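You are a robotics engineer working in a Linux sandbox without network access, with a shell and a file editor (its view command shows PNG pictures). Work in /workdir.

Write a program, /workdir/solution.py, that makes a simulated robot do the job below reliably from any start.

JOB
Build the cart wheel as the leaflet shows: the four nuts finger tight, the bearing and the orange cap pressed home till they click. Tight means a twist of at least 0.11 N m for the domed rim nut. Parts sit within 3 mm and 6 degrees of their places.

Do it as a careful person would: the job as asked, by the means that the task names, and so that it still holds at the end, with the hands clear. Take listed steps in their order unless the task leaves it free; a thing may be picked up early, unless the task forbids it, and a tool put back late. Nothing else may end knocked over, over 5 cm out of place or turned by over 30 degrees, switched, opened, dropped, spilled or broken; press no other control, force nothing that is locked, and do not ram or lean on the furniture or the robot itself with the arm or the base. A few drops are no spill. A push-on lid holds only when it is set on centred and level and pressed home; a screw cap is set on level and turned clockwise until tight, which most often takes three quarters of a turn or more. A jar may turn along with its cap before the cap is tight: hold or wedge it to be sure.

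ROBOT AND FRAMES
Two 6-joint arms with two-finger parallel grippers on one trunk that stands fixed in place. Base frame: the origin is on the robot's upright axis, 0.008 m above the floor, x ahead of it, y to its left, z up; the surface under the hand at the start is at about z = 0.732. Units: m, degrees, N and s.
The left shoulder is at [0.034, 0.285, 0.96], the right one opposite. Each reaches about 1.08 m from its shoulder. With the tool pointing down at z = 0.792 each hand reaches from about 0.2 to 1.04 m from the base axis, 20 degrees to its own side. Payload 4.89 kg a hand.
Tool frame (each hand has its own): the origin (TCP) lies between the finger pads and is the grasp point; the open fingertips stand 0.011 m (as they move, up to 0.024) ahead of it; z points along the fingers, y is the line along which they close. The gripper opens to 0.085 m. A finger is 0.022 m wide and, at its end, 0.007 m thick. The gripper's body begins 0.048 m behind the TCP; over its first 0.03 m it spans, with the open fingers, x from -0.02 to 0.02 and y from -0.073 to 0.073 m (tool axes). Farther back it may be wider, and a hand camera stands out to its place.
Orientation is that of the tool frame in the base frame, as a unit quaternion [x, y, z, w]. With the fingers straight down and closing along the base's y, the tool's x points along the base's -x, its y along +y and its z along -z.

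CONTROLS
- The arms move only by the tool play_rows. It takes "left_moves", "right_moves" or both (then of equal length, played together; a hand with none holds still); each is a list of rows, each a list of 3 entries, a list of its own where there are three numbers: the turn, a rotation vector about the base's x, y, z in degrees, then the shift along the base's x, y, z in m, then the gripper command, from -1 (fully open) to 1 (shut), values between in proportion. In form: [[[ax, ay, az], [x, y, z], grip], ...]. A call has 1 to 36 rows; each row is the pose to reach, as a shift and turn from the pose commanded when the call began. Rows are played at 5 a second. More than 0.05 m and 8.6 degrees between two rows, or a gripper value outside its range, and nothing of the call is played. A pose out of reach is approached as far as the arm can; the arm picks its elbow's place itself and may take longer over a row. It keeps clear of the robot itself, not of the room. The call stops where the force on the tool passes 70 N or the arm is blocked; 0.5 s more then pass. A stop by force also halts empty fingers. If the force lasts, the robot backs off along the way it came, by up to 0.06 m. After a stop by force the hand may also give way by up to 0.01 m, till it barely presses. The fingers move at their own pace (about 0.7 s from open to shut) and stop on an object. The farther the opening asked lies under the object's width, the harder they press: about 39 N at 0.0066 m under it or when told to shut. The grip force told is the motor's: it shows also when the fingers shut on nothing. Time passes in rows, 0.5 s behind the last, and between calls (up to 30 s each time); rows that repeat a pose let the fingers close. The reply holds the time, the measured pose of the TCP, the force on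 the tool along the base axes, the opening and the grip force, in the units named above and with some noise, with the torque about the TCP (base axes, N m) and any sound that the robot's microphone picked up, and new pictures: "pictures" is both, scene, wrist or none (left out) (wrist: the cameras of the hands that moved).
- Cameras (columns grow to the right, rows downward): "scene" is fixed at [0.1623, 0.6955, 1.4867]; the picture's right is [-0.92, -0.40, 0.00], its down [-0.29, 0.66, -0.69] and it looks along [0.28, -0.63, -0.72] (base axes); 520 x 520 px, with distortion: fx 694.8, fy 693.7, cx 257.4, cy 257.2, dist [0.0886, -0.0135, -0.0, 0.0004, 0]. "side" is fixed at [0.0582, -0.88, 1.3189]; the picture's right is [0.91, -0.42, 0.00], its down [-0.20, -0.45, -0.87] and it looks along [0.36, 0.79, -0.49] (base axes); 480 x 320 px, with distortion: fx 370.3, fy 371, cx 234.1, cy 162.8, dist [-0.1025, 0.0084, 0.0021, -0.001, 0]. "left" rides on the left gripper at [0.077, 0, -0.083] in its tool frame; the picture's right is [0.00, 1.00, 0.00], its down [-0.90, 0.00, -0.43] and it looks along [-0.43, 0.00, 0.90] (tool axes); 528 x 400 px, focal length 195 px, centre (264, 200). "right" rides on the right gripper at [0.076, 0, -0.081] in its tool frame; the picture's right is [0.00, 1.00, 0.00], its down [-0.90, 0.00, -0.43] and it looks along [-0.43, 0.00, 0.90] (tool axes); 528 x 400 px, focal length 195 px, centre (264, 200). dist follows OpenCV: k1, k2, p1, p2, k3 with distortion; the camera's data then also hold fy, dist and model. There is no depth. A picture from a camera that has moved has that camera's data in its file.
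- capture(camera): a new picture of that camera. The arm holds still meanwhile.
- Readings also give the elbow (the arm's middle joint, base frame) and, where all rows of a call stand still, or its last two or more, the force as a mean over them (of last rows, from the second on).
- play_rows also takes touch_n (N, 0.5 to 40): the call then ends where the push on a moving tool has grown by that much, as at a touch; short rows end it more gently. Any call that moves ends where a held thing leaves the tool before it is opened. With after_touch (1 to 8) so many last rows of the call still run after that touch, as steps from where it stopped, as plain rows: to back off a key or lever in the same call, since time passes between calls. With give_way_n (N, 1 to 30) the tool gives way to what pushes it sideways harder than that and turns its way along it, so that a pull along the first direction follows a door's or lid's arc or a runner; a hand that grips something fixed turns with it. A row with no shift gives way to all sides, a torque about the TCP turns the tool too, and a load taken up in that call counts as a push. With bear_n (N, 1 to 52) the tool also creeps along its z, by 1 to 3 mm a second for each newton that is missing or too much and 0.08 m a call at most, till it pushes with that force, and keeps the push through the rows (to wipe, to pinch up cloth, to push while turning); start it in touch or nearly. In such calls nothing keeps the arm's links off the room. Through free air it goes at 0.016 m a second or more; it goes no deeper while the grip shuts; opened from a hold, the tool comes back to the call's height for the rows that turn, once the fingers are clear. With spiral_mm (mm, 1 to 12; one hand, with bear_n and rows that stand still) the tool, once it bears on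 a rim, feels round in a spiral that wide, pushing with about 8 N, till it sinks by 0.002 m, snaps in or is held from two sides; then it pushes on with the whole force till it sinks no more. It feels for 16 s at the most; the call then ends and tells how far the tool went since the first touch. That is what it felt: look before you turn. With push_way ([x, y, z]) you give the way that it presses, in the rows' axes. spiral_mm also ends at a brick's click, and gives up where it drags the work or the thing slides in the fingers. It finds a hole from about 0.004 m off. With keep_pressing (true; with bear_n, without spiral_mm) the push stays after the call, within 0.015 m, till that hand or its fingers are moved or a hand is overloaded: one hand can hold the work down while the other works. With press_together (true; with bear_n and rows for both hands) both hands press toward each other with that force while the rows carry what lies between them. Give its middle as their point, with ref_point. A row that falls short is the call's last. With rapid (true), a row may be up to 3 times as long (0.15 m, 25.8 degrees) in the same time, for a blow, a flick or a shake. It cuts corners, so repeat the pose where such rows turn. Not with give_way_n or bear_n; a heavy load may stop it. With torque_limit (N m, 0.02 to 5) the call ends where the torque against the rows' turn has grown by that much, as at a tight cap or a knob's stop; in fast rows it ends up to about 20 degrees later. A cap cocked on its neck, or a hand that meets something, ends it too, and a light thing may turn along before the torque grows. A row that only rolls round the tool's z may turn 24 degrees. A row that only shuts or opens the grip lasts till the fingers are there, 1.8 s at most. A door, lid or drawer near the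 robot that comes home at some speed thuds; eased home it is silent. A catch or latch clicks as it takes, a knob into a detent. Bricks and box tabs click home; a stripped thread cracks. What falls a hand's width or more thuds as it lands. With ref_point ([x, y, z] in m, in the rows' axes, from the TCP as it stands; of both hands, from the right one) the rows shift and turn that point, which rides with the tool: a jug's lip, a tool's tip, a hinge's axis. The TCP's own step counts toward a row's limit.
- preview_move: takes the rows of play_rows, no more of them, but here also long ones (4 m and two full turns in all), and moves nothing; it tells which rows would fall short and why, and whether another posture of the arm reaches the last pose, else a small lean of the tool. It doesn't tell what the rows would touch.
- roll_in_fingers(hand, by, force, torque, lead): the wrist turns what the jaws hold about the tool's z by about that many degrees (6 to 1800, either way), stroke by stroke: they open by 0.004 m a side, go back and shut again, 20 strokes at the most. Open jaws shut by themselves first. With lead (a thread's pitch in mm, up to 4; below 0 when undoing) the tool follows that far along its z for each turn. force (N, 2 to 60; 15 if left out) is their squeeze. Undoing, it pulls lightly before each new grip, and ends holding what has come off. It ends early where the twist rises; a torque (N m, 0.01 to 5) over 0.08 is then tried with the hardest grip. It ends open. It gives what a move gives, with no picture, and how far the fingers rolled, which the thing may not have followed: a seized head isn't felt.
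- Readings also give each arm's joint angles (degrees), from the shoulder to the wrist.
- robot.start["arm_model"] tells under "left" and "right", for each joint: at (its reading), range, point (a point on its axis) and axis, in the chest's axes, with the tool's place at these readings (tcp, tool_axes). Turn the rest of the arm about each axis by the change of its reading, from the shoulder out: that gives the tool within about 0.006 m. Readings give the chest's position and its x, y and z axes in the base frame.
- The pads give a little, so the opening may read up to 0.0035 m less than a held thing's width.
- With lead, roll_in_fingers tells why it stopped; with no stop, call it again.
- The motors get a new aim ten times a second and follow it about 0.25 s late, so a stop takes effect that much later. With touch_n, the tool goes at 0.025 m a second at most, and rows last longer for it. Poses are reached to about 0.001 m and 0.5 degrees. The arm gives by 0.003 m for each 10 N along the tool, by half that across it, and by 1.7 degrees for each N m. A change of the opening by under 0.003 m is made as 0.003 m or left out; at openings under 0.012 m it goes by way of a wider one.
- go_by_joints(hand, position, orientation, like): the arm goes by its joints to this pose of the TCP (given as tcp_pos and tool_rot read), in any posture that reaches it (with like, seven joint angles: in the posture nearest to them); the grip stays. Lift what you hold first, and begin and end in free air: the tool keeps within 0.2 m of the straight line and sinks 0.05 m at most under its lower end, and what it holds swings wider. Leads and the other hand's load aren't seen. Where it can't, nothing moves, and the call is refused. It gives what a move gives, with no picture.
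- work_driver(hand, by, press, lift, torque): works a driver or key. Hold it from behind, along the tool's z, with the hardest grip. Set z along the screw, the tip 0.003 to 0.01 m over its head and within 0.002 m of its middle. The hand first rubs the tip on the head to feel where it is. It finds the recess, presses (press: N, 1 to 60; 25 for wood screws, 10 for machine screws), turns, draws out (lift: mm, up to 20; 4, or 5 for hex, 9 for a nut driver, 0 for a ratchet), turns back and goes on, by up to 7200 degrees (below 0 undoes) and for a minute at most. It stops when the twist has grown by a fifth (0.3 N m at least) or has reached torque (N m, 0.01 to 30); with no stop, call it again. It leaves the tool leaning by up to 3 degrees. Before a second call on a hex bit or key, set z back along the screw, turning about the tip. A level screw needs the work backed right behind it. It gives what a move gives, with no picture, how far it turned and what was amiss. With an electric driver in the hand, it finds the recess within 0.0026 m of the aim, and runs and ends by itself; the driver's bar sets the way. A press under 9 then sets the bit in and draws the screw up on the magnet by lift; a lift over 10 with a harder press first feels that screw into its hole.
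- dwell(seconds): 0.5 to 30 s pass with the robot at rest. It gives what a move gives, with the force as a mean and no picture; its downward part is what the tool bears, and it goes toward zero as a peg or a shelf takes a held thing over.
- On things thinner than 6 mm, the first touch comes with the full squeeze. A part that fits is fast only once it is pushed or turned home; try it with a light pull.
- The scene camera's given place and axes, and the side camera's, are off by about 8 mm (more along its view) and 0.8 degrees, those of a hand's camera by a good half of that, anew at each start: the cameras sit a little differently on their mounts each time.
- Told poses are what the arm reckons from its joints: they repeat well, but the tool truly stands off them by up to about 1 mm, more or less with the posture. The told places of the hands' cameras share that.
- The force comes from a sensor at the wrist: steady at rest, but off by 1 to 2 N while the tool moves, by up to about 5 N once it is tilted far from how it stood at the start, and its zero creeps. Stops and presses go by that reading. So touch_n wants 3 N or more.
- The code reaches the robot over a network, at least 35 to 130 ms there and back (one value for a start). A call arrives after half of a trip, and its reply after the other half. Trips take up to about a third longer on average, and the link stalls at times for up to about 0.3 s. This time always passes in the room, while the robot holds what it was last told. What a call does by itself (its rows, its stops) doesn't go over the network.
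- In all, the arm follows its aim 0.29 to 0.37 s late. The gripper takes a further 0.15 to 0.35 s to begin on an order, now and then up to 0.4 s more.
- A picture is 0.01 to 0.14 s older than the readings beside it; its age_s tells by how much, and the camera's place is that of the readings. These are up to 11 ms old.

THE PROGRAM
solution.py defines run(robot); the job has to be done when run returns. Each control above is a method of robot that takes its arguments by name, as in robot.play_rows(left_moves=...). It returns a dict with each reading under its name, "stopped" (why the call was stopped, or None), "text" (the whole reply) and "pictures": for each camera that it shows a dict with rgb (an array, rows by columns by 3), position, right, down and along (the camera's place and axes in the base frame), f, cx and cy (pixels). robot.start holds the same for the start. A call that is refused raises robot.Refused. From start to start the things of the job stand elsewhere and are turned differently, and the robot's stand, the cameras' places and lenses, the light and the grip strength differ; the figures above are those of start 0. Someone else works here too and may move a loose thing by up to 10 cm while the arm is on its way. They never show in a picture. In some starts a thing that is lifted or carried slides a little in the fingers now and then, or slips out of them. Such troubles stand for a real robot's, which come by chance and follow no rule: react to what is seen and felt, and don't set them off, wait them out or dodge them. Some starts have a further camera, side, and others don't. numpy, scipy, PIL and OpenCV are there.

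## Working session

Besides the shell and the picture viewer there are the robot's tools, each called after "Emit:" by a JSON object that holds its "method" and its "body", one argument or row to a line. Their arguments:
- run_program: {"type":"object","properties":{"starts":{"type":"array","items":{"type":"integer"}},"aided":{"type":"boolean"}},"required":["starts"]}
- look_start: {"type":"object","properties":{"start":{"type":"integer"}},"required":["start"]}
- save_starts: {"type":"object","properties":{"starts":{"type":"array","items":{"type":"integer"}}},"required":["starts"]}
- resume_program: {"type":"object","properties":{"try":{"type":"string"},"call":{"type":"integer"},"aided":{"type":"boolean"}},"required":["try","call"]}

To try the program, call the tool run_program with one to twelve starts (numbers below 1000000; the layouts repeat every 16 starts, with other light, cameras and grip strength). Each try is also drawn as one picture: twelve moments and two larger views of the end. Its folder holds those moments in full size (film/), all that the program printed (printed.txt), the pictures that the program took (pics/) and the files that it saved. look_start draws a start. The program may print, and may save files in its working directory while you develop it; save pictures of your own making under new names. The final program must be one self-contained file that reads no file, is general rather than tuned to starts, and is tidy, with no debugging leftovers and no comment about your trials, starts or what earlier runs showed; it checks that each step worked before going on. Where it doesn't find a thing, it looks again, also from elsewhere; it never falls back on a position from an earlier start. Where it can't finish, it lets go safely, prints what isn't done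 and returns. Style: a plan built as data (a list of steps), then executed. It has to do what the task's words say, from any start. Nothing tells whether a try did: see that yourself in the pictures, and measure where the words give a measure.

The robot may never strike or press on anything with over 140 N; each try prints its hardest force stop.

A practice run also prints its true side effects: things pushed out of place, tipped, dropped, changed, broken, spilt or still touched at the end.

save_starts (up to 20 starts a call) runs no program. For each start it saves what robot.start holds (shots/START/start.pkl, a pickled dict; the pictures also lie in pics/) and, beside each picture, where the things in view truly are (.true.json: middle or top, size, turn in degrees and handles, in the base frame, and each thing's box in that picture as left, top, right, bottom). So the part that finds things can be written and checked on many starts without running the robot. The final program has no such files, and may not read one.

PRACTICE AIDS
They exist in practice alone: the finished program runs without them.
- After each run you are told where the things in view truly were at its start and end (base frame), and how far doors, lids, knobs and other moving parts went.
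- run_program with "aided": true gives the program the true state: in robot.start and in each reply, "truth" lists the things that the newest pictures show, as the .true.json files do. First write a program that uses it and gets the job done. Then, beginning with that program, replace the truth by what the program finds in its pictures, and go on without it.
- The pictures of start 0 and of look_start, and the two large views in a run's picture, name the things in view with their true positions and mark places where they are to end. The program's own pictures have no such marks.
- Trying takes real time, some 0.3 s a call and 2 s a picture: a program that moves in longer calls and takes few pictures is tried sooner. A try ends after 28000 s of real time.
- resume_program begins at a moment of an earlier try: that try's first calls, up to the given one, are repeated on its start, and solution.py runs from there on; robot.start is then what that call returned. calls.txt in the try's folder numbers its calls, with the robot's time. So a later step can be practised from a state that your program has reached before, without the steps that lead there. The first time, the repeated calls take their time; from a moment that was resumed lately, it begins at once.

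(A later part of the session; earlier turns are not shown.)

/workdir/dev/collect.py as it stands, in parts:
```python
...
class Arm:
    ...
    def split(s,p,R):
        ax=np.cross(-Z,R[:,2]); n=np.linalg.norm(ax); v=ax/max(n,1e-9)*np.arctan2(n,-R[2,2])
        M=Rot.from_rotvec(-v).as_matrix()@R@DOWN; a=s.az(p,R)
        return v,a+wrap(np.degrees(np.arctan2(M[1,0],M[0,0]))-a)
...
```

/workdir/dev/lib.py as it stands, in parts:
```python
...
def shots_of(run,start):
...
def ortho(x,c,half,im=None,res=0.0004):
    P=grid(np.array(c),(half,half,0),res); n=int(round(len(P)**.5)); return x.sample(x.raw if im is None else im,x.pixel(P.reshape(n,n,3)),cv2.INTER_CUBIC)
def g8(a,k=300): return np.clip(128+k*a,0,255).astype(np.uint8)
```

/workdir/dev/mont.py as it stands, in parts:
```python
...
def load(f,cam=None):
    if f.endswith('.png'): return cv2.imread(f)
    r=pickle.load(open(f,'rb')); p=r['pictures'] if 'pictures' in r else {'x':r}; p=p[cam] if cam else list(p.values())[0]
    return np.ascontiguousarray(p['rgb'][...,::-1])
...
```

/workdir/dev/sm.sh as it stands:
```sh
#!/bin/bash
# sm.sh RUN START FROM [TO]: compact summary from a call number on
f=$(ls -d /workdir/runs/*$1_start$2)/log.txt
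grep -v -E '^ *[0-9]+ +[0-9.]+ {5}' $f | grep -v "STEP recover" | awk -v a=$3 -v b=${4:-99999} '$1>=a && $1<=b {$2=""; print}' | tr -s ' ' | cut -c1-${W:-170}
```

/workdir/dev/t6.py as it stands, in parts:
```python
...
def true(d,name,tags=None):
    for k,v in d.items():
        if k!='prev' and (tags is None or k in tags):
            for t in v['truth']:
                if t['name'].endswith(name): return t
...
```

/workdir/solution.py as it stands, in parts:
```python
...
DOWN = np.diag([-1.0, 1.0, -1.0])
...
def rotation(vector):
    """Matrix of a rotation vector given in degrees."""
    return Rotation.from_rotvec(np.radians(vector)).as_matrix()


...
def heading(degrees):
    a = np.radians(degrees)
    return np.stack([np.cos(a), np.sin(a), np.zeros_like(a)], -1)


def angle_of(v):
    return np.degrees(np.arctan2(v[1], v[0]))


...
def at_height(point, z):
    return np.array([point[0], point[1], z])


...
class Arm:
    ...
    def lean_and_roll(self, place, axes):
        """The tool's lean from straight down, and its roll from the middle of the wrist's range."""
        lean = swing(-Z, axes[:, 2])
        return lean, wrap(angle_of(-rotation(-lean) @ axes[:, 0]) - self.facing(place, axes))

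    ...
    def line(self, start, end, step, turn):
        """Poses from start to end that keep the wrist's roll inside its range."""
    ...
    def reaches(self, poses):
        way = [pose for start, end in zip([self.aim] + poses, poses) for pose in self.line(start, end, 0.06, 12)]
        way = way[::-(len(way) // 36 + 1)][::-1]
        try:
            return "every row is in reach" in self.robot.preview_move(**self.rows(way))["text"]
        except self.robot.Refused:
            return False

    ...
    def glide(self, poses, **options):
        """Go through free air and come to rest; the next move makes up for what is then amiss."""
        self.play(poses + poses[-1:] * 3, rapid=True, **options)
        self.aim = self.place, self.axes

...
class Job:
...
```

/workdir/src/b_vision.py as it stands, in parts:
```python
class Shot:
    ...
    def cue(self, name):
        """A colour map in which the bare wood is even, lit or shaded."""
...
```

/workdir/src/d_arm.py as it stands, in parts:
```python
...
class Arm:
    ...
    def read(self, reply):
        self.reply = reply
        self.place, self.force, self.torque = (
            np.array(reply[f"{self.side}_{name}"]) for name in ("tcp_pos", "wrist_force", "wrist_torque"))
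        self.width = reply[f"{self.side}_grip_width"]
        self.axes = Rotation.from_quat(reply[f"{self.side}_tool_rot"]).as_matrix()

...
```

Emit:
{"method": "run_program", "body": {
  "starts": [149,150,151,152,153],
  "aided": true
}}

```text
start 149: the program ran to its end; ended at 311 s after 196 calls; force stops 0; side effects: none; picture: runs/041_start149/film.png
truly, at the start (base frame, m): flat-free tyre middle [0.453, 0.375, 0.772], turned 133.0 degrees; rim face plate middle [0.503, -0.206, 0.753], turned -72.0 degrees; bearing spacer tube middle [0.33, -0.264, 0.767], turned -105.0 degrees; rim washer middle [0.327, 0.151, 0.756], turned -92.0 degrees; rim washer middle [0.325, 0.089, 0.756], turned -92.0 degrees; rim washer middle [0.322, 0.027, 0.756], turned -92.0 degrees; rim washer middle [0.32, -0.035, 0.756], turned -92.0 degrees; wheel bearing middle [0.564, -0.386, 0.752], turned 156.0 degrees; hub dust cap middle [0.468, -0.458, 0.74], turned -4.0 degrees; domed rim nut middle [0.372, -0.108, 0.752], turned 156.0 degrees; domed rim nut middle [0.383, -0.431, 0.74], turned -46.0 degrees; domed rim nut middle [0.279, 0.121, 0.74], turned -170.0 degrees; domed rim nut middle [0.33, -0.203, 0.752], turned -107.0 degrees; wheel rim middle [0.451, 0.041, 0.784], turned -92.0 degrees; cart wheel leaflet middle [0.799, -0.021, 0.867], turned -108.0 degrees; cart wheel kit board middle [0.451, 0.041, 0.75], turned -92.0 degrees
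truly, at the end (base frame, m): flat-free tyre middle [0.451, 0.042, 0.775], turned 42.0 degrees; rim face plate middle [0.45, 0.031, 0.828], turned -92.0 degrees; bearing spacer tube middle [0.33, -0.264, 0.767], turned -105.0 degrees; rim washer middle [0.327, 0.151, 0.756], turned -92.0 degrees; rim washer middle [0.327, 0.152, 0.758], turned -115.0 degrees; rim washer middle [0.319, -0.035, 0.758], turned -115.0 degrees; wheel bearing middle [0.564, -0.386, 0.752], turned 156.0 degrees; hub dust cap middle [0.468, -0.458, 0.74], turned -4.0 degrees; domed rim nut middle [0.372, -0.108, 0.752], turned 156.0 degrees; domed rim nut middle [0.383, -0.431, 0.74], turned -46.0 degrees; domed rim nut middle [0.279, 0.121, 0.74], turned -170.0 degrees; domed rim nut middle [0.33, -0.203, 0.752], turned -107.0 degrees
Not done: put on the face plate; measure the studs; put on washer 1; put on washer 2; put on washer 3; put on washer 4; measure the studs; screw on nut 1; screw on nut 2; screw on nut 3; screw on nut 4; measure the hub; put in the spacer tube; press in the bearing; press on the cap; take the hands clear
168:face plate slipped out of fingers; 174:wheel is not where it was; 178:wheel is not where it was; 182:wheel is not where it was; 186:wheel is not where it was; 190:wheel is not where it was;

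start 150: the program ran to its end; ended at 362 s after 300 calls; force stops 0; side effects: none; picture: runs/041_start150/film.png
truly, at the start (base frame, m): flat-free tyre middle [0.601, 0.363, 0.769], turned 78.0 degrees; rim face plate middle [1.035, -0.061, 0.75], turned -54.0 degrees; bearing spacer tube middle [0.887, -0.183, 0.764], turned 133.0 degrees; rim washer middle [0.626, 0.116, 0.753], turned -51.0 degrees; rim washer middle [0.665, 0.068, 0.753], turned -51.0 degrees; rim washer middle [0.704, 0.02, 0.753], turned -51.0 degrees; rim washer middle [0.743, -0.028, 0.753], turned -51.0 degrees; wheel bearing middle [1.078, -0.301, 0.737], turned -117.0 degrees; hub dust cap middle [1.136, -0.16, 0.747], turned -67.0 degrees; domed rim nut middle [0.608, 0.067, 0.737], turned -113.0 degrees; domed rim nut middle [0.928, -0.198, 0.749], turned 84.0 degrees; domed rim nut middle [0.799, -0.17, 0.737], turned -133.0 degrees; domed rim nut middle [0.921, -0.247, 0.749], turned -102.0 degrees; wheel rim middle [0.792, 0.115, 0.781], turned -51.0 degrees; cart wheel kit board middle [0.792, 0.115, 0.747], turned -51.0 degrees
truly, at the end (base frame, m): flat-free tyre middle [0.792, 0.116, 0.772], turned -107.0 degrees; rim face plate middle [1.035, -0.061, 0.75], turned -54.0 degrees; bearing spacer tube middle [0.887, -0.183, 0.764], turned 133.0 degrees; rim washer middle [0.626, 0.117, 0.755], turned -73.0 degrees; rim washer middle [0.743, -0.028, 0.755], turned -74.0 degrees; rim washer middle [0.743, -0.028, 0.753], turned -51.0 degrees; wheel bearing middle [1.078, -0.301, 0.737], turned -117.0 degrees; hub dust cap middle [1.136, -0.16, 0.747], turned -67.0 degrees; domed rim nut middle [0.608, 0.067, 0.737], turned -113.0 degrees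; domed rim nut middle [0.928, -0.198, 0.749], turned 84.0 degrees; domed rim nut middle [0.799, -0.17, 0.737], turned -133.0 degrees; domed rim nut middle [0.921, -0.247, 0.749], turned -102.0 degrees
Not done: put on the face plate; measure the studs; put on washer 1; put on washer 2; put on washer 3; put on washer 4; measure the studs; screw on nut 1; screw on nut 2; screw on nut 3; screw on nut 4; measure the hub; put in the spacer tube; press in the bearing; press on the cap; take the hands clear
247:right hand finds no way to grip fa; 255:right hand finds no way to grip fa; 263:right hand finds no way to grip fa; 271:right hand finds no way to grip fa; 283:fingers met something on their way; 294:right hand finds no way to grip fa;

start 151: the program ran to its end; ended at 2171 s after 1450 calls; force stops 0; side effects: none; picture: runs/041_start151/film.png
truly, at the start (base frame, m): flat-free tyre middle [0.625, 0.294, 0.781], turned -84.0 degrees; rim face plate middle [0.649, -0.245, 0.762], turned 5.0 degrees; bearing spacer tube middle [0.681, -0.401, 0.776], turned -54.0 degrees; rim washer middle [0.442, 0.118, 0.765], turned -91.0 degrees; rim washer middle [0.442, 0.056, 0.765], turned -91.0 degrees; rim washer middle [0.441, -0.006, 0.765], turned -91.0 degrees; rim washer middle [0.44, -0.068, 0.765], turned -91.0 degrees; wheel bearing middle [0.412, -0.4, 0.761], turned 178.0 degrees; hub dust cap middle [0.464, -0.325, 0.761], turned -19.0 degrees; domed rim nut middle [0.472, -0.182, 0.761], turned -173.0 degrees; domed rim nut middle [0.442, -0.495, 0.749], turned 32.0 degrees; domed rim nut middle [0.393, -0.187, 0.749], turned -106.0 degrees; domed rim nut middle [0.641, -0.376, 0.761], turned -150.0 degrees; wheel rim middle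 [0.569, 0.012, 0.793], turned -91.0 degrees; cart wheel kit board middle [0.569, 0.012, 0.759], turned -91.0 degrees
truly, at the end (base frame, m): flat-free tyre middle [0.57, 0.012, 0.784], turned -174.0 degrees; rim face plate middle [0.57, 0.012, 0.818], turned -2.0 degrees; bearing spacer tube middle [0.555, -0.026, 0.824], turned -143.0 degrees; rim washer middle [0.533, 0.051, 0.815], turned -68.0 degrees; rim washer middle [0.61, 0.049, 0.815], turned 170.0 degrees; rim washer middle [0.532, -0.025, 0.815], turned -98.0 degrees; rim washer middle [0.608, -0.027, 0.815], turned -167.0 degrees; wheel bearing middle [0.571, 0.012, 0.827], turned -153.0 degrees; hub dust cap middle [0.571, 0.012, 0.832], turned 24.0 degrees; domed rim nut middle [0.61, 0.049, 0.824], turned 1.0 degrees; domed rim nut middle [0.608, -0.027, 0.824], turned -8.0 degrees; domed rim nut middle [0.532, -0.026, 0.824], turned 36.0 degrees; domed rim nut middle [0.533, 0.051, 0.824], turned 3.0 degrees
The wheel is built.
168:face plate slipped out of fingers; 227:face plate does not go over studs; 382:washer slipped out of fingers; 792:spacer tube slipped out of fingers; 913:no spacer tube is to be seen; 1017:no spacer tube is to be seen; 1124:no spacer tube is to be seen; 1232:no spacer tube is to be seen; 1338:no spacer tube is to be seen; 1350:bearing slipped out of fingers; 1402:cap slipped out of fingers;

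start 152: the program ran to its end; ended at 342 s after 202 calls; force stops 0; side effects: none; picture: runs/041_start152/film.png
truly, at the start (base frame, m): flat-free tyre middle [0.435, 0.259, 0.77], turned -167.0 degrees; rim face plate middle [0.582, -0.255, 0.751], turned -68.0 degrees; bearing spacer tube middle [0.508, -0.394, 0.765], turned -76.0 degrees; rim washer middle [0.377, 0.087, 0.754], turned -88.0 degrees; rim washer middle [0.379, 0.025, 0.754], turned -88.0 degrees; rim washer middle [0.382, -0.037, 0.754], turned -88.0 degrees; rim washer middle [0.385, -0.099, 0.754], turned -88.0 degrees; wheel bearing middle [0.57, -0.477, 0.738], turned -158.0 degrees; hub dust cap middle [0.364, -0.312, 0.75], turned -38.0 degrees; domed rim nut middle [0.325, -0.116, 0.738], turned -118.0 degrees; domed rim nut middle [0.374, -0.371, 0.75], turned 46.0 degrees; domed rim nut middle [0.514, -0.12, 0.75], turned -136.0 degrees; domed rim nut middle [0.421, -0.462, 0.738], turned -87.0 degrees; cart wheel leaflet middle [0.865, 0.0, 0.864], turned -79.0 degrees; wheel rim middle [0.509, -0.012, 0.782], turned -88.0 degrees; cart wheel kit board middle [0.509, -0.012, 0.748], turned -88.0 degrees
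truly, at the end (base frame, m): flat-free tyre middle [0.509, -0.012, 0.773], turned 117.0 degrees; rim face plate middle [0.513, -0.023, 0.826], turned -87.0 degrees; bearing spacer tube middle [0.508, -0.394, 0.765], turned -76.0 degrees; rim washer middle [0.377, 0.087, 0.754], turned -88.0 degrees; rim washer middle [0.377, 0.087, 0.756], turned -110.0 degrees; rim washer middle [0.385, -0.099, 0.756], turned -110.0 degrees; rim washer middle [0.385, -0.099, 0.754], turned -88.0 degrees; wheel bearing middle [0.57, -0.477, 0.738], turned -158.0 degrees; hub dust cap middle [0.364, -0.312, 0.75], turned -38.0 degrees; domed rim nut middle [0.325, -0.116, 0.738], turned -118.0 degrees; domed rim nut middle [0.374, -0.371, 0.75], turned 46.0 degrees; domed rim nut middle [0.428, -0.198, 0.75], turned -139.0 degrees; domed rim nut middle [0.421, -0.462, 0.738], turned -87.0 degrees
Not done: put on the face plate; measure the studs; put on washer 1; put on washer 2; put on washer 3; put on washer 4; measure the studs; screw on nut 1; screw on nut 2; screw on nut 3; screw on nut 4; measure the hub; put in the spacer tube; press in the bearing; press on the cap; take the hands clear
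174:face plate slipped out of fingers; 180:wheel is not where it was; 184:wheel is not where it was; 188:wheel is not where it was; 192:wheel is not where it was; 196:wheel is not where it was;

start 153: the program ran to its end; ended at 2012 s after 1361 calls; force stops 0; side effects: none; picture: runs/041_start153/film.png
truly, at the start (base frame, m): flat-free tyre middle [0.463, 0.343, 0.786], turned -66.0 degrees; rim face plate middle [0.599, -0.233, 0.766], turned -66.0 degrees; bearing spacer tube middle [0.689, -0.444, 0.769], turned 76.0 degrees; rim washer middle [0.385, 0.103, 0.769], turned -86.0 degrees; rim washer middle [0.389, 0.041, 0.769], turned -86.0 degrees; rim washer middle [0.393, -0.021, 0.769], turned -86.0 degrees; rim washer middle [0.398, -0.083, 0.769], turned -86.0 degrees; wheel bearing middle [0.599, -0.454, 0.754], turned -94.0 degrees; hub dust cap middle [0.391, -0.256, 0.766], turned 66.0 degrees; domed rim nut middle [0.446, -0.161, 0.766], turned -11.0 degrees; domed rim nut middle [0.449, -0.238, 0.766], turned 78.0 degrees; domed rim nut middle [0.457, -0.108, 0.766], turned -44.0 degrees; domed rim nut middle [0.528, -0.485, 0.754], turned -58.0 degrees; cart wheel leaflet middle [0.811, 0.112, 0.88], turned -88.0 degrees; wheel rim middle [0.52, 0.007, 0.797], turned -86.0 degrees; cart wheel kit board middle [0.52, 0.007, 0.763], turned -86.0 degrees
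truly, at the end (base frame, m): flat-free tyre middle [0.52, 0.007, 0.789], turned -172.0 degrees; rim face plate middle [0.52, 0.007, 0.822], turned -86.0 degrees; bearing spacer tube middle [0.54, -0.046, 0.829], turned 20.0 degrees; rim washer middle [0.48, 0.043, 0.819], turned -57.0 degrees; rim washer middle [0.555, 0.047, 0.819], turned -168.0 degrees; rim washer middle [0.485, -0.033, 0.819], turned -78.0 degrees; wheel bearing middle [0.52, 0.007, 0.831], turned -89.0 degrees; hub dust cap middle [0.52, 0.007, 0.836], turned -3.0 degrees; domed rim nut middle [0.555, 0.048, 0.829], turned -58.0 degrees; domed rim nut middle [0.484, -0.033, 0.829], turned -6.0 degrees; domed rim nut middle [0.479, 0.043, 0.829], turned -16.0 degrees; domed rim nut middle [0.561, -0.028, 0.829], turned -6.0 degrees
The wheel is built.
173:face plate slipped out of fingers; 236:face plate slipped out of fingers; 336:washer slipped out of fingers; 637:nut slipped out of fingers; 744:spacer tube slipped out of fingers; 868:no spacer tube is to be seen; 968:no spacer tube is to be seen; 1065:no spacer tube is to be seen; 1160:no spacer tube is to be seen; 1256:no spacer tube is to be seen; 1268:bearing slipped out of fingers; 1282:right hand fell short of its aim; 1284:right hand fell short of its aim; 1296:right hand fell short of its aim; 1298:right hand fell short of its aim; 1310:right hand fell short of its aim; 1312:right hand fell short of its aim; 1330:cap does not go into its seat;
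```

Emit:
{"method": "save_starts", "body": {
  "starts": [150,1000,1001,1002,1003,1004,1005,1006,1007,1008,1009,1010,1011,1012,1013,1014,1015,1016,1017,1018]
}}

```text
shots/150: start.pkl, pics/000_scene.true.json, pics/000_right.true.json, pics/000_left.true.json, pics/000_side.true.json
shots/1000: start.pkl, pics/000_scene.true.json, pics/000_right.true.json, pics/000_left.true.json, pics/000_side.true.json
shots/1001: start.pkl, pics/000_scene.true.json, pics/000_right.true.json, pics/000_left.true.json, pics/000_side.true.json
shots/1002: start.pkl, pics/000_scene.true.json, pics/000_right.true.json, pics/000_left.true.json, pics/000_side.true.json
shots/1003: start.pkl, pics/000_scene.true.json, pics/000_right.true.json, pics/000_left.true.json, pics/000_side.true.json
shots/1004: start.pkl, pics/000_scene.true.json, pics/000_right.true.json, pics/000_left.true.json, pics/000_side.true.json
shots/1005: start.pkl, pics/000_scene.true.json, pics/000_right.true.json, pics/000_left.true.json, pics/000_side.true.json
shots/1006: start.pkl, pics/000_scene.true.json, pics/000_right.true.json, pics/000_left.true.json, pics/000_side.true.json
shots/1007: start.pkl, pics/000_scene.true.json, pics/000_right.true.json, pics/000_left.true.json, pics/000_side.true.json
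shots/1008: start.pkl, pics/000_scene.true.json, pics/000_right.true.json, pics/000_left.true.json, pics/000_side.true.json
shots/1009: start.pkl, pics/000_scene.true.json, pics/000_right.true.json, pics/000_left.true.json, pics/000_side.true.json
shots/1010: start.pkl, pics/000_scene.true.json, pics/000_right.true.json, pics/000_left.true.json, pics/000_side.true.json
shots/1011: start.pkl, pics/000_scene.true.json, pics/000_right.true.json, pics/000_left.true.json, pics/000_side.true.json
shots/1012: start.pkl, pics/000_scene.true.json, pics/000_right.true.json, pics/000_left.true.json, pics/000_side.true.json
shots/1013: start.pkl, pics/000_scene.true.json, pics/000_right.true.json, pics/000_left.true.json, pics/000_side.true.json
shots/1014: start.pkl, pics/000_scene.true.json, pics/000_right.true.json, pics/000_left.true.json, pics/000_side.true.json
shots/1015: start.pkl, pics/000_scene.true.json, pics/000_right.true.json, pics/000_left.true.json, pics/000_side.true.json
shots/1016: start.pkl, pics/000_scene.true.json, pics/000_right.true.json, pics/000_left.true.json, pics/000_side.true.json
shots/1017: start.pkl, pics/000_scene.true.json, pics/000_right.true.json, pics/000_left.true.json, pics/000_side.true.json
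shots/1018: start.pkl, pics/000_scene.true.json, pics/000_right.true.json, pics/000_left.true.json, pics/000_side.true.json
```

View /workdir/runs/041_start150/film.png

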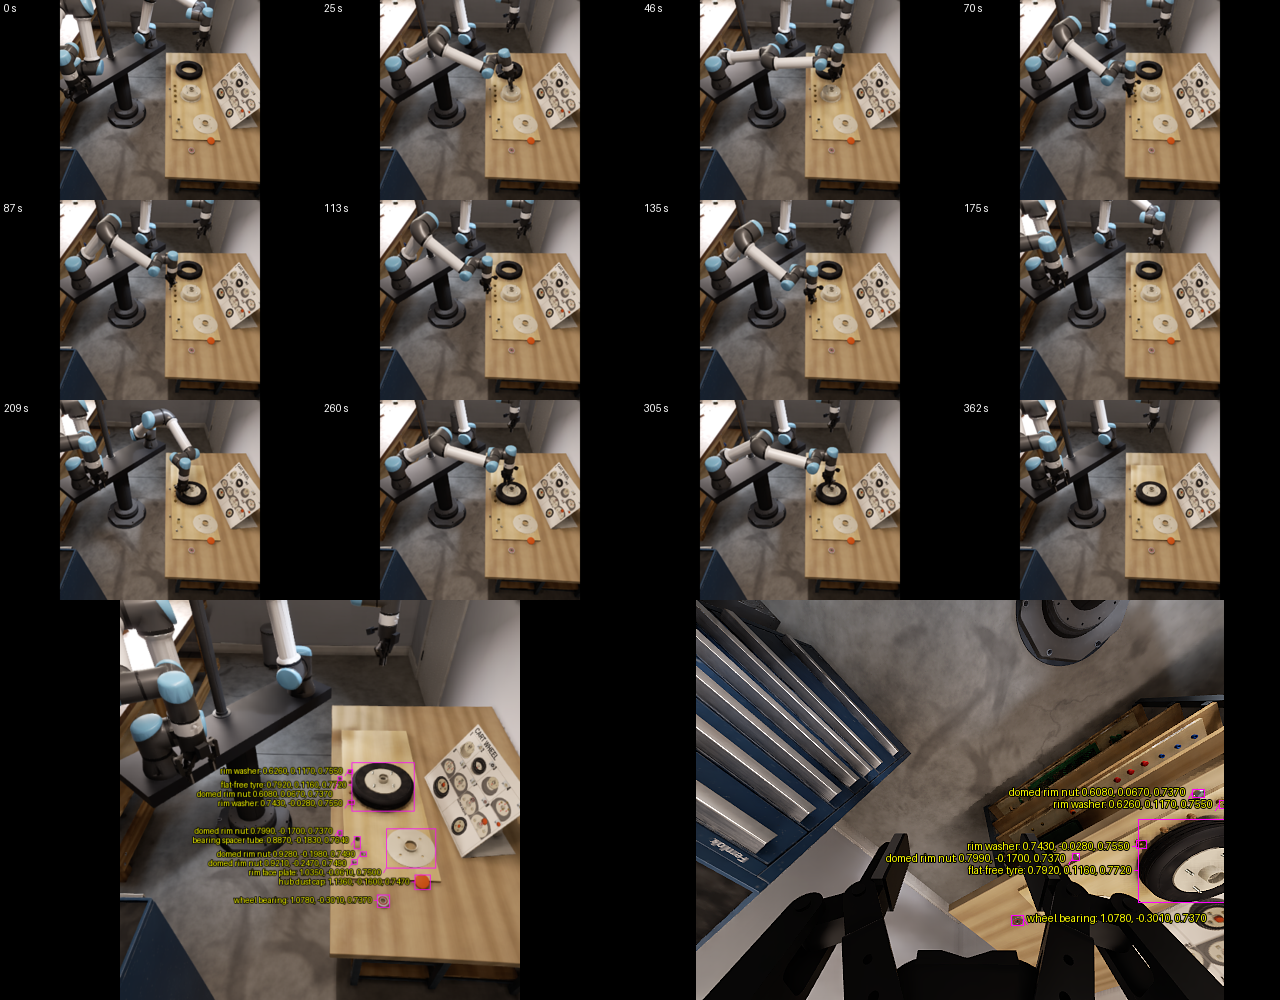

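```bash
cd /workdir && cat > dev/stands.py <<'EOF'
import json,glob,numpy as np,os,pickle,re
rows=[]
for d in glob.glob('shots/*'):
    s=int(os.path.basename(d)); th={}
    for f in glob.glob(f'{d}/pics/*.true.json'):
        j=json.load(open(f))
        for t in (j if isinstance(j,list) else j.get('things',j)): th[t['name']]=t
    rim=th.get('wheel rim')
    rows.append((s%16,s,tuple(np.round(rim['centre'][:2],2))+(round(rim['yaw']+90),) if rim else None))
for f in glob.glob('runs/*/log.txt'):
    s=int(f.split('start')[1].split('/')[0]); t=open(f).read()
    m=re.search(r'measure_studs \[ *(\S+) +(\S+) +\S+ *\] (\S+)',t)
    if m: rows.append((s%16,s,(round(float(m[1])/1e3,2),round(float(m[2])/1e3,2),round(float(m[3])-45))))
for k in range(16):
    g=[]
    for _,s,p in sorted(set(r for r in rows if r[0]==k and r[2])):
        for q,l in g:
            if abs(q[0]-p[0])<0.015 and abs(q[1]-p[1])<0.015 and abs(q[2]-p[2])<2: l.add(s); break
        else: g.append((p,{s}))
    print(k,'; '.join(f"{tuple(map(float,q))}:{sorted(l)}" for q,l in g))
EOF
python3 dev/stands.py; W=200 dev/sm.sh 041 150 0 50
```

```text
0 (0.42, -0.02, 2.0):[0, 128, 144, 1008]
1 (0.52, 0.03, 6.0):[1, 129, 145, 1009]
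2 (0.54, -0.07, 1.0):[2, 130, 146, 1010]
3 (0.76, 0.03, 6.0):[3, 131, 147, 1011]
4 (0.47, -0.14, -7.0):[4, 132, 148, 1012]
5 (0.45, 0.04, -2.0):[5, 133, 149, 1013]
6 (0.5, 0.04, -6.0):[6, 134, 1014]; (0.79, 0.12, 39.0):[150]
7 (0.57, 0.01, -1.0):[7, 135, 151, 1015]
8 (0.51, -0.01, 2.0):[8, 136, 152, 1000, 1016]
9 (0.52, 0.01, 4.0):[9, 137, 153, 1001, 1017]
10 (0.48, -0.03, -2.0):[10, 138, 1002, 1018]
11 (0.47, -0.04, 6.0):[11, 123, 139, 1003]
12 (0.72, -0.03, 5.0):[12, 140, 1004]
13 (0.59, 0.08, 7.0):[13, 141, 1005]
14 (0.58, -0.02, 6.0):[14, 126, 142, 1006]
15 (0.45, 0.08, 3.0):[15, 143, 1007]
0 STEP find_rim
26 calibrate [791.7 115.1 742.7] [-1.5 -2.2 -1.1 -2.1 -7.2 0.5]
28 feel_height 55.6
29 STEP find_plate
29 STEP find_tyre
31 STEP find_small_parts
```

Emit:
{"method": "save_starts", "body": {
  "starts": [2006,2022,2038,2054,2070,2086,2102,2118,2134,2150,500001,500002,500003,500004,500005,500007,500008,500009,500010,500011]
}}

```text
shots/2006: start.pkl, pics/000_scene.true.json, pics/000_right.true.json, pics/000_left.true.json, pics/000_side.true.json
shots/2022: start.pkl, pics/000_scene.true.json, pics/000_right.true.json, pics/000_left.true.json, pics/000_side.true.json
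shots/2038: start.pkl, pics/000_scene.true.json, pics/000_right.true.json, pics/000_left.true.json, pics/000_side.true.json
shots/2054: start.pkl, pics/000_scene.true.json, pics/000_right.true.json, pics/000_left.true.json, pics/000_side.true.json
shots/2070: start.pkl, pics/000_scene.true.json, pics/000_right.true.json, pics/000_left.true.json, pics/000_side.true.json
shots/2086: start.pkl, pics/000_scene.true.json, pics/000_right.true.json, pics/000_left.true.json, pics/000_side.true.json
shots/2102: start.pkl, pics/000_scene.true.json, pics/000_right.true.json, pics/000_left.true.json, pics/000_side.true.json
shots/2118: start.pkl, pics/000_scene.true.json, pics/000_right.true.json, pics/000_left.true.json, pics/000_side.true.json
shots/2134: start.pkl, pics/000_scene.true.json, pics/000_right.true.json, pics/000_left.true.json, pics/000_side.true.json
shots/2150: start.pkl, pics/000_scene.true.json, pics/000_right.true.json, pics/000_left.true.json, pics/000_side.true.json
shots/500001: start.pkl, pics/000_scene.true.json, pics/000_right.true.json, pics/000_left.true.json, pics/000_side.true.json
shots/500002: start.pkl, pics/000_scene.true.json, pics/000_right.true.json, pics/000_left.true.json, pics/000_side.true.json
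shots/500003: start.pkl, pics/000_scene.true.json, pics/000_right.true.json, pics/000_left.true.json, pics/000_side.true.json
shots/500004: start.pkl, pics/000_scene.true.json, pics/000_right.true.json, pics/000_left.true.json, pics/000_side.true.json
shots/500005: start.pkl, pics/000_scene.true.json, pics/000_right.true.json, pics/000_left.true.json, pics/000_side.true.json
shots/500007: start.pkl, pics/000_scene.true.json, pics/000_right.true.json, pics/000_left.true.json, pics/000_side.true.json
shots/500008: start.pkl, pics/000_scene.true.json, pics/000_right.true.json, pics/000_left.true.json, pics/000_side.true.json
shots/500009: start.pkl, pics/000_scene.true.json, pics/000_right.true.json, pics/000_left.true.json, pics/000_side.true.json
shots/500010: start.pkl, pics/000_scene.true.json, pics/000_right.true.json, pics/000_left.true.json, pics/000_side.true.json
shots/500011: start.pkl, pics/000_scene.true.json, pics/000_right.true.json, pics/000_left.true.json, pics/000_side.true.json
```

Emit:
{"method": "save_starts", "body": {
  "starts": [900000,900001,900002,900003,900004,900005,900007,900008,900009,900010,900011,900012,900013,900014,900015,500012,500013,500014,500015,500016]
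}}

```text
shots/900000: start.pkl, pics/000_scene.true.json, pics/000_right.true.json, pics/000_left.true.json, pics/000_side.true.json
shots/900001: start.pkl, pics/000_scene.true.json, pics/000_right.true.json, pics/000_left.true.json, pics/000_side.true.json
shots/900002: start.pkl, pics/000_scene.true.json, pics/000_right.true.json, pics/000_left.true.json, pics/000_side.true.json
shots/900003: start.pkl, pics/000_scene.true.json, pics/000_right.true.json, pics/000_left.true.json, pics/000_side.true.json
shots/900004: start.pkl, pics/000_scene.true.json, pics/000_right.true.json, pics/000_left.true.json, pics/000_side.true.json
shots/900005: start.pkl, pics/000_scene.true.json, pics/000_right.true.json, pics/000_left.true.json, pics/000_side.true.json
shots/900007: start.pkl, pics/000_scene.true.json, pics/000_right.true.json, pics/000_left.true.json, pics/000_side.true.json
shots/900008: start.pkl, pics/000_scene.true.json, pics/000_right.true.json, pics/000_left.true.json, pics/000_side.true.json
shots/900009: start.pkl, pics/000_scene.true.json, pics/000_right.true.json, pics/000_left.true.json, pics/000_side.true.json
shots/900010: start.pkl, pics/000_scene.true.json, pics/000_right.true.json, pics/000_left.true.json, pics/000_side.true.json
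shots/900011: start.pkl, pics/000_scene.true.json, pics/000_right.true.json, pics/000_left.true.json, pics/000_side.true.json
shots/900012: start.pkl, pics/000_scene.true.json, pics/000_right.true.json, pics/000_left.true.json, pics/000_side.true.json
shots/900013: start.pkl, pics/000_scene.true.json, pics/000_right.true.json, pics/000_left.true.json, pics/000_side.true.json
shots/900014: start.pkl, pics/000_scene.true.json, pics/000_right.true.json, pics/000_left.true.json, pics/000_side.true.json
shots/900015: start.pkl, pics/000_scene.true.json, pics/000_right.true.json, pics/000_left.true.json, pics/000_side.true.json
shots/500012: start.pkl, pics/000_scene.true.json, pics/000_right.true.json, pics/000_left.true.json, pics/000_side.true.json
shots/500013: start.pkl, pics/000_scene.true.json, pics/000_right.true.json, pics/000_left.true.json, pics/000_side.true.json
shots/500014: start.pkl, pics/000_scene.true.json, pics/000_right.true.json, pics/000_left.true.json, pics/000_side.true.json
shots/500015: start.pkl, pics/000_scene.true.json, pics/000_right.true.json, pics/000_left.true.json, pics/000_side.true.json
shots/500016: start.pkl, pics/000_scene.true.json, pics/000_right.true.json, pics/000_left.true.json, pics/000_side.true.json
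```

```bash
cd /workdir && python3 dev/stands.py | grep ";" ; python3 - <<'EOF'
import pickle,numpy as np
for s in (6,150,1014):
    d=pickle.load(open(f'shots/{s}/start.pkl','rb'))
    print(s,d['left_tcp_pos'],d['right_tcp_pos'],d['right_tool_rot'],{k:np.round(v['position'],2).tolist() for k,v in d['pictures'].items() if k in('scene','side')})
print(np.round(d['arm_model']['right']['point'],3).tolist())
EOF
W=200 dev/sm.sh 041 150 31 300 | grep -v -E "survey$|inspect$" | tail -42
```

```text
6 (0.5, 0.04, -6.0):[6, 134, 1014, 2022, 2038, 2054, 2118, 2134, 2150]; (0.79, 0.12, 39.0):[150, 2006, 2102]; (0.78, 0.04, 39.0):[2070, 2086]
6 [0.568, 0.4152, 1.0806] [0.5281, -0.1874, 1.1182] [0.0, 1.0, 0.0, 0.0] {'scene': [0.01, -0.84, 1.21], 'side': [0.06, 0.94, 1.13]}
150 [0.6623, 0.3977, 1.0107] [0.4024, -0.5856, 1.0087] [0.0, 1.0, 0.0, -0.001] {'scene': [1.3, -0.88, 1.81], 'side': [1.57, -0.07, 1.32]}
1014 [0.6852, 0.325, 1.0277] [0.6566, -0.2419, 1.0908] [-0.001, 1.0, 0.0, 0.001] {'scene': [0.19, 0.82, 1.51], 'side': [0.27, -0.94, 1.09]}
[[0.06, -0.42, 0.0], [0.05, -0.282, 0.0], [0.05, -0.282, 0.0], [0.177, -0.404, 0.408], [0.566, -0.376, 0.373], [0.557, -0.249, 0.373], [0.657, -0.242, 0.273]]
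112 inspect <washer [-127. 105. 9.] lean=0 s=0.95 err=[ 0.4 0.9 -0.4] dyaw=67 tilt=0> <nut lying [-174. 79. -12.] lean=0 s=0.93 err=[-1. 0.5 -0.4] dyaw=-98 tilt=90>
112 survey <washer [-127. 105. 9.] 0.95> <nut lying [-174. 79. -12.] 0.93>
116 inspect <washer [-128. -19. 9.] lean=0 s=0.91 err=[-0.3 -0.1 -0.4] dyaw=90 tilt=0>
117 choose_grasp rough=False lean=0 roll=-120 open=29
121 take True 22.8
130 inspect <washer [-128. -81. 9.] lean=0 s=0.93 err=[ 0.2 -0.2 -0.4] dyaw=67 tilt=0>
130 survey <washer [-128. -81. 9.] 0.93>
146 STEP fit_tyre
162 calibrate [791.5 115.6 742.6] [-0.4 -3. -0.1 4.2 -6.9 1.9]
166 find_big <tyre [ 7. 313. 0.] lean=0 s=0.94 err=[-0.2 -0.2 -0.4] dyaw=-78 tilt=0>
167 choose_grasp rough=False lean=0 roll=44 open=75
171 take True 50.8
176 insert 19.7 of 17.0
180 feel_height 54.8
182 feel_height 54.7
184 STEP fit_plate
193 measure_studs [791.8 115.6 742.6] 84.3 err [-0.2 -0.4 -0.4] 0.3
247 find_big <plate [-4. -5. 22.] lean=15 s=0.64 err=[-243. 169.4 21.4] dyaw=132 tilt=0>
247 TROUBLE fit_plate the right hand finds no way to grip the face plate
247 STEP fit_plate
251 measure_studs [791.6 115.3 742.6] 83.8 err [-0.4 -0.7 -0.4] -0.2
255 find_big <plate [-7. -3. 25.] lean=16 s=0.65 err=[-247. 169.1 24.7] dyaw=139 tilt=0>
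255 TROUBLE fit_plate the right hand finds no way to grip the face plate
255 STEP fit_plate
259 measure_studs [791.5 115.4 742.6] 84.0 err [-0.5 -0.6 -0.4] -0.0
263 find_big <plate [-7. -4. 29.] lean=9 s=0.66 err=[-245.9 168.6 29. ] dyaw=126 tilt=0>
263 TROUBLE fit_plate the right hand finds no way to grip the face plate
263 STEP fit_plate
267 measure_studs [791.7 115.3 742.6] 84.1 err [-0.3 -0.7 -0.4] 0.1
271 find_big <plate [ 1. -7. 23.] lean=17 s=0.64 err=[-238.5 171. 23. ] dyaw=111 tilt=0>
271 TROUBLE fit_plate the right hand finds no way to grip the face plate
271 STEP fit_plate
275 measure_studs [791.7 115.3 742.6] 84.0 err [-0.3 -0.7 -0.4] -0.0
279 find_big <plate [-0. 3. 23.] lean=15 s=0.61 err=[-245.6 178.5 23. ] dyaw=56 tilt=0>
280 choose_grasp rough=True lean=15 roll=-76 open=60
283 TROUBLE fit_plate the fingers met something on their way to the face plate
283 STEP fit_plate
290 measure_studs [791.6 115.4 742.6] 83.8 err [-0.4 -0.6 -0.4] -0.2
294 find_big <plate [-7. -2. 26.] lean=14 s=0.71 err=[-247.9 170. 25.9] dyaw=130 tilt=0>
294 TROUBLE fit_plate the right hand finds no way to grip the face plate
294 FAILED fit_plate
300 END cpu=49
```

```bash
cd /workdir && cat src/*.py > solution.py && cat >> solution.py <<'EOF'

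def run(robot):
    job = Job(robot); arm = job.right
    arm.glide(arm.line(arm.aim, (np.array([0.8, -0.25, 1.0]), DOWN), 0.05, 22))
    b = angle_of(np.array([1.136, -0.16, 0]) - arm.base)
    for lean in (0, 20, 30, 45, 55, 66):
        out = []
        for side in (-10, 0, 15, 30):
            axes = rotation((b + side) * Z) @ rotation(-lean * Y) @ DOWN
            if lean and axes[2, 0] < 0: axes = axes @ rotation(180 * Z)
            lo, hi = 0.85, 1.15
            for _ in range(7):
                d = (lo + hi) / 2
                p = at_height(arm.base + d * heading(b), 0.765)
                if arm.reaches([(p, axes)]): lo = d
                else: hi = d
            out.append(round(lo, 3))
        print(lean, axes[:, 2].round(2), round(arm.lean_and_roll(p, axes)[1]), out)
EOF
```

```text
(no output)
```

Emit:
{"method": "run_program", "body": {
  "starts": [150],
  "aided": true
}}

```text
start 150: the program ran to its end; ended at 13 s after 169 calls; force stops 0; side effects: none; picture: runs/045_start150/film.png
truly, at the start (base frame, m): flat-free tyre middle [0.601, 0.363, 0.769], turned 78.0 degrees; rim face plate middle [1.035, -0.061, 0.75], turned -54.0 degrees; bearing spacer tube middle [0.887, -0.183, 0.764], turned 133.0 degrees; rim washer middle [0.626, 0.116, 0.753], turned -51.0 degrees; rim washer middle [0.665, 0.068, 0.753], turned -51.0 degrees; rim washer middle [0.704, 0.02, 0.753], turned -51.0 degrees; rim washer middle [0.743, -0.028, 0.753], turned -51.0 degrees; wheel bearing middle [1.078, -0.301, 0.737], turned -117.0 degrees; hub dust cap middle [1.136, -0.16, 0.747], turned -67.0 degrees; domed rim nut middle [0.608, 0.067, 0.737], turned -113.0 degrees; domed rim nut middle [0.928, -0.198, 0.749], turned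 84.0 degrees; domed rim nut middle [0.799, -0.17, 0.737], turned -133.0 degrees; domed rim nut middle [0.921, -0.247, 0.749], turned -102.0 degrees; wheel rim middle [0.792, 0.115, 0.781], turned -51.0 degrees; cart wheel kit board middle [0.792, 0.115, 0.747], turned -51.0 degrees
truly, at the end (base frame, m): flat-free tyre middle [0.601, 0.363, 0.769], turned 78.0 degrees; rim face plate middle [1.035, -0.061, 0.75], turned -54.0 degrees; bearing spacer tube middle [0.887, -0.183, 0.764], turned 133.0 degrees; rim washer middle [0.626, 0.116, 0.753], turned -51.0 degrees; rim washer middle [0.665, 0.068, 0.753], turned -51.0 degrees; rim washer middle [0.704, 0.02, 0.753], turned -51.0 degrees; rim washer middle [0.743, -0.028, 0.753], turned -51.0 degrees; wheel bearing middle [1.078, -0.301, 0.737], turned -117.0 degrees; hub dust cap middle [1.136, -0.16, 0.747], turned -67.0 degrees; domed rim nut middle [0.608, 0.067, 0.737], turned -113.0 degrees; domed rim nut middle [0.928, -0.198, 0.749], turned 84.0 degrees; domed rim nut middle [0.799, -0.17, 0.737], turned -133.0 degrees; domed rim nut middle [0.921, -0.247, 0.749], turned -102.0 degrees; wheel rim middle [0.792, 0.115, 0.781], turned -51.0 degrees; cart wheel kit board middle [0.792, 0.115, 0.747], turned -51.0 degrees
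0 [ 0.  0. -1.] 38 [0.927, 0.927, 0.927, 0.927]
20 [ 0.25  0.24 -0.94] -139 [0.85, 1.005, 1.002, 0.995]
30 [ 0.36  0.34 -0.87] -138 [0.85, 1.035, 1.033, 1.023]
45 [ 0.51  0.49 -0.71] -136 [0.85, 1.066, 1.061, 1.049]
55 [ 0.59  0.56 -0.57] -135 [0.85, 1.073, 1.068, 1.054]
66 [ 0.66  0.63 -0.41] -134 [0.85, 1.07, 1.063, 1.047]
```

```bash
cd /workdir && cp -r src dev/src_v3 && sed -n '/^def hole_outline/,$p' src/c_looks.py; sed -n '/^def rings/,$p' src/b_vision.py; sed -n 1,22p src/a_head.py; W=170 dev/lg.sh 041 153 1276 1284 | grep -v STEP; python3 - <<'EOF'
exec(open('/workdir/dev/lib.py').read())
R=[]
for st,n0 in ((151,792),(153,744)):
    G=shots_of('041',st); ns=[n for n in sorted(G) if n>n0][3:6]; print(ns)
    sh=[G(n) for n in ns]; c=sh[0].b[0]
    R.append(np.hstack([ortho(x,c+[0,-0.03,0.075],0.07,res=0.0005) for x in sh]+[cv2.cvtColor(g8(sum(ortho(x,c+[0,-0.03,0.072],0.07,x.cue('glints'),res=0.0005) for x in sh)/3-0.22,500),cv2.COLOR_GRAY2BGR)]))
    print([((np.array(t['centre'])-c)*1e3,t['tilt']) for t in sh[0].truth if 'tube' in t['name']])
cv2.imwrite('/workdir/dev/v1.png',np.vstack(R))
EOF
```

```text
def hole_outline(plate, turn):
    points, tangents = rings((0.0045, 0.0026), count=12)
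    holes = STUD_CIRCLE * heading(turn + 90 * np.arange(4))
    return placed(((holes[:, None] + points).reshape(-1, 3), np.tile(tangents, (4, 1))), plate.foot, plate.axes)


def board_outline(centre, turn):
    corners = BOARD_HALF * np.array([[1, 1], [-1, 1], [-1, -1], [1, -1], [1, 1]])
    sides = [np.pad(np.linspace(a, b, 30)[1:-1], ((0, 0), (0, 1))) for a, b in zip(corners, corners[1:])]
    return placed((np.vstack(sides), unit(np.vstack([np.gradient(side, axis=0) for side in sides]))), centre, rotation(turn * Z))


def best_turn(shots, outline_of):
    """The turn, within a quarter, at which a fourfold outline fits."""
    turn = max(range(90), key=lambda turn: agreement(shots, lambda shot: outline_of(turn, shot)))
    return np.degrees(fit_outline(shots, lambda x, shot: outline_of(np.degrees(x[0]), shot), np.radians([turn]), (2, 1.5))[0])


def fit_round(shots, kind, stances):
    """The tyre or the plate, from the stances (lean, feet) that fit the shots best."""
    def outline_of(x, shot):
        return placed(OUTLINES[kind], x[:3], rotation(np.degrees([x[3], x[4], 0])))

    def best(lean, feet, blur):
        return *best_place(shots, placed(OUTLINES[kind], 0, rotation(lean)), feet, blur), lean

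    parts = []
    for foot, _, lean in sorted((best(*stance, 2.5) for stance in stances), key=lambda found: -found[1])[:4]:
        foot = best(lean, grid(foot, 0.013, (0.004, 0.004, 0.006)), 2)[0]
        x = fit_outline(shots, outline_of, np.append(foot, np.radians(lean[:2])), (4, 3, 2, 1.5), lambda x: x[3:] * 10)
        part = Part(kind, x[:3], rotation(np.degrees([x[3], x[4], 0])))
        part.score = agreement(shots, lambda _: placed(rings(CIRCLES[kind][0]), part.foot, part.axes))
        parts.append(part)
    return max(parts, key=lambda part: part.score)


def fit_mount(shots, centre):
    """The rim's foot and the camera's true seat, from views of the drum's edge from all round."""
    found = []
    for shot in shots:
        seen_at, _ = best_place([shot], RIM_OUTLINE, grid(centre, 0.024 * np.ones(3), 0.002), 1.5)
        seen_at = fit_outline([shot], lambda x, _: placed(DRUM_OUTLINE, x, np.eye(3)), seen_at)
        found.append(shot.nearest_edges(placed(DRUM_OUTLINE, seen_at, np.eye(3)), 1.5))

    def outline_of(x, shot):
        shot.remount(x[3:])
        return placed(DRUM_OUTLINE, x[:3], np.eye(3))

    def prior(x):
        return x[3:] / 0.04

    x = fit_edges(shots, found, outline_of, np.append(centre, np.zeros(6)), 3, prior)
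    x = fit_outline(shots, outline_of, x, prior=prior)
    if min(agreement([shot], lambda shot: outline_of(x, shot)) for shot in shots) < 0.25:
        raise Trouble("the rim's edge does not fit the pictures")
    return x[:3], x[3:]
def rings(*circles, count=48):
    """Outline (points and tangents) of level circles given as (radius, height)."""
    out = heading(np.arange(count) * 360 / count)
    return (np.concatenate([r * out + h * Z for r, h in circles]), np.tile(np.cross(Z, out), (len(circles), 1)))


def best_place(shots, outline, places, blur):
    """Where the outline fits best; of several shots, two have to agree."""
    scores = np.sort([shot.support(outline, places, blur) for shot in shots], 0)[-2:]
    score = 0.7 * scores[0] + 0.3 * scores[-1]
    return places[score.argmax()], score.max()


def agreement(shots, outline_of):
    """How well the shots' edges follow an outline, on average."""
    return np.mean([shot.support(outline_of(shot), np.zeros((1, 3)), 1) for shot in shots])


def fit_outline(shots, outline_of, x, reaches=(3, 2, 1.5), prior=lambda x: []):
    """Parameters x for which outline_of(x, shot) lies on the edges of all shots."""
    for reach in reaches:
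        found = [shot.nearest_edges(outline_of(x, shot), reach) for shot in shots]
        x = fit_edges(shots, found, outline_of, x, reach / 5, prior)
    return x


def fit_edges(shots, found, outline_of, x, spread, prior):
    def misses(x):
        return np.concatenate([((shot.pixel(outline_of(x, shot)[0]) - edges) * normals).sum(1)[good]
                               for shot, (edges, normals, good) in zip(shots, found)] + [prior(x), [0]])
    return least_squares(misses, x, loss="cauchy", f_scale=spread, x_scale=0.001, max_nfev=30).x
import contextlib
import functools
import itertools
from dataclasses import dataclass, replace

import cv2
import numpy as np
from scipy.ndimage import map_coordinates
from scipy.optimize import least_squares
from scipy.spatial.transform import Rotation

X, Y, Z = np.eye(3)
DOWN = np.diag([-1.0, 1.0, -1.0])


def unit(v):
    return v / (np.linalg.norm(v, axis=-1, keepdims=True) + 1e-12)


def rotation(vector):
    """Matrix of a rotation vector given in degrees."""
    return Rotation.from_rotvec(np.radians(vector)).as_matrix()
1276 1855.4 play<glide r 8 [ 1.9 -0.6 120.8] F [ 0. -2. -0.] Tz=0.0 w=0.0/40 
1277 1857.0 play<lower r 11 [ 2.1 -0.6 111.2] F [ 0. -1. -1.] Tz=-0.01 w=0.0/39 the force on the tool changed by as much 
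1277 1857.0 feel_height 87.0
1278 1857.0 choose_grasp rough=False lean=0 roll=-0 open=50
1279 1859.7 play<glide r 7 [ 0.4 -1. 123.6] F [ 0. -1. -1.] Tz=-0.05 w=50.4/0 
1280 1861.8 play<lower r 7 [ 1.6 -1. 102.8] F [-0. -1. -0.] Tz=-0.04 w=50.4/0 
1281 1863.5 play<grip r 1 [ 5.3 -5.3 115.5] F [ 6. -18. 27.] Tz=0.07 w=9.5/49 
1282 1866.6 play<grip r 1 [ 6.6 -3.8 122.4] F [-0. -1. -0.] Tz=-0.04 w=50.4/0 
1282 1866.6 TROUBLE fit_bearing the right hand fell short of its aim
1284 1868.4 play<glide r 5 [ 84.3 28.1 113.6] F [-0. -1. -1.] Tz=-0.02 w=50.4/0 PIC
1284 1868.4 TROUBLE fit_bearing the right hand fell short of its aim
[800, 801, 802]
[(array([ 10. , -33.5,  80.2]), 0)]
[752, 753, 754]
[(array([ 18.4, -53.3,  69.1]), 90)]
```

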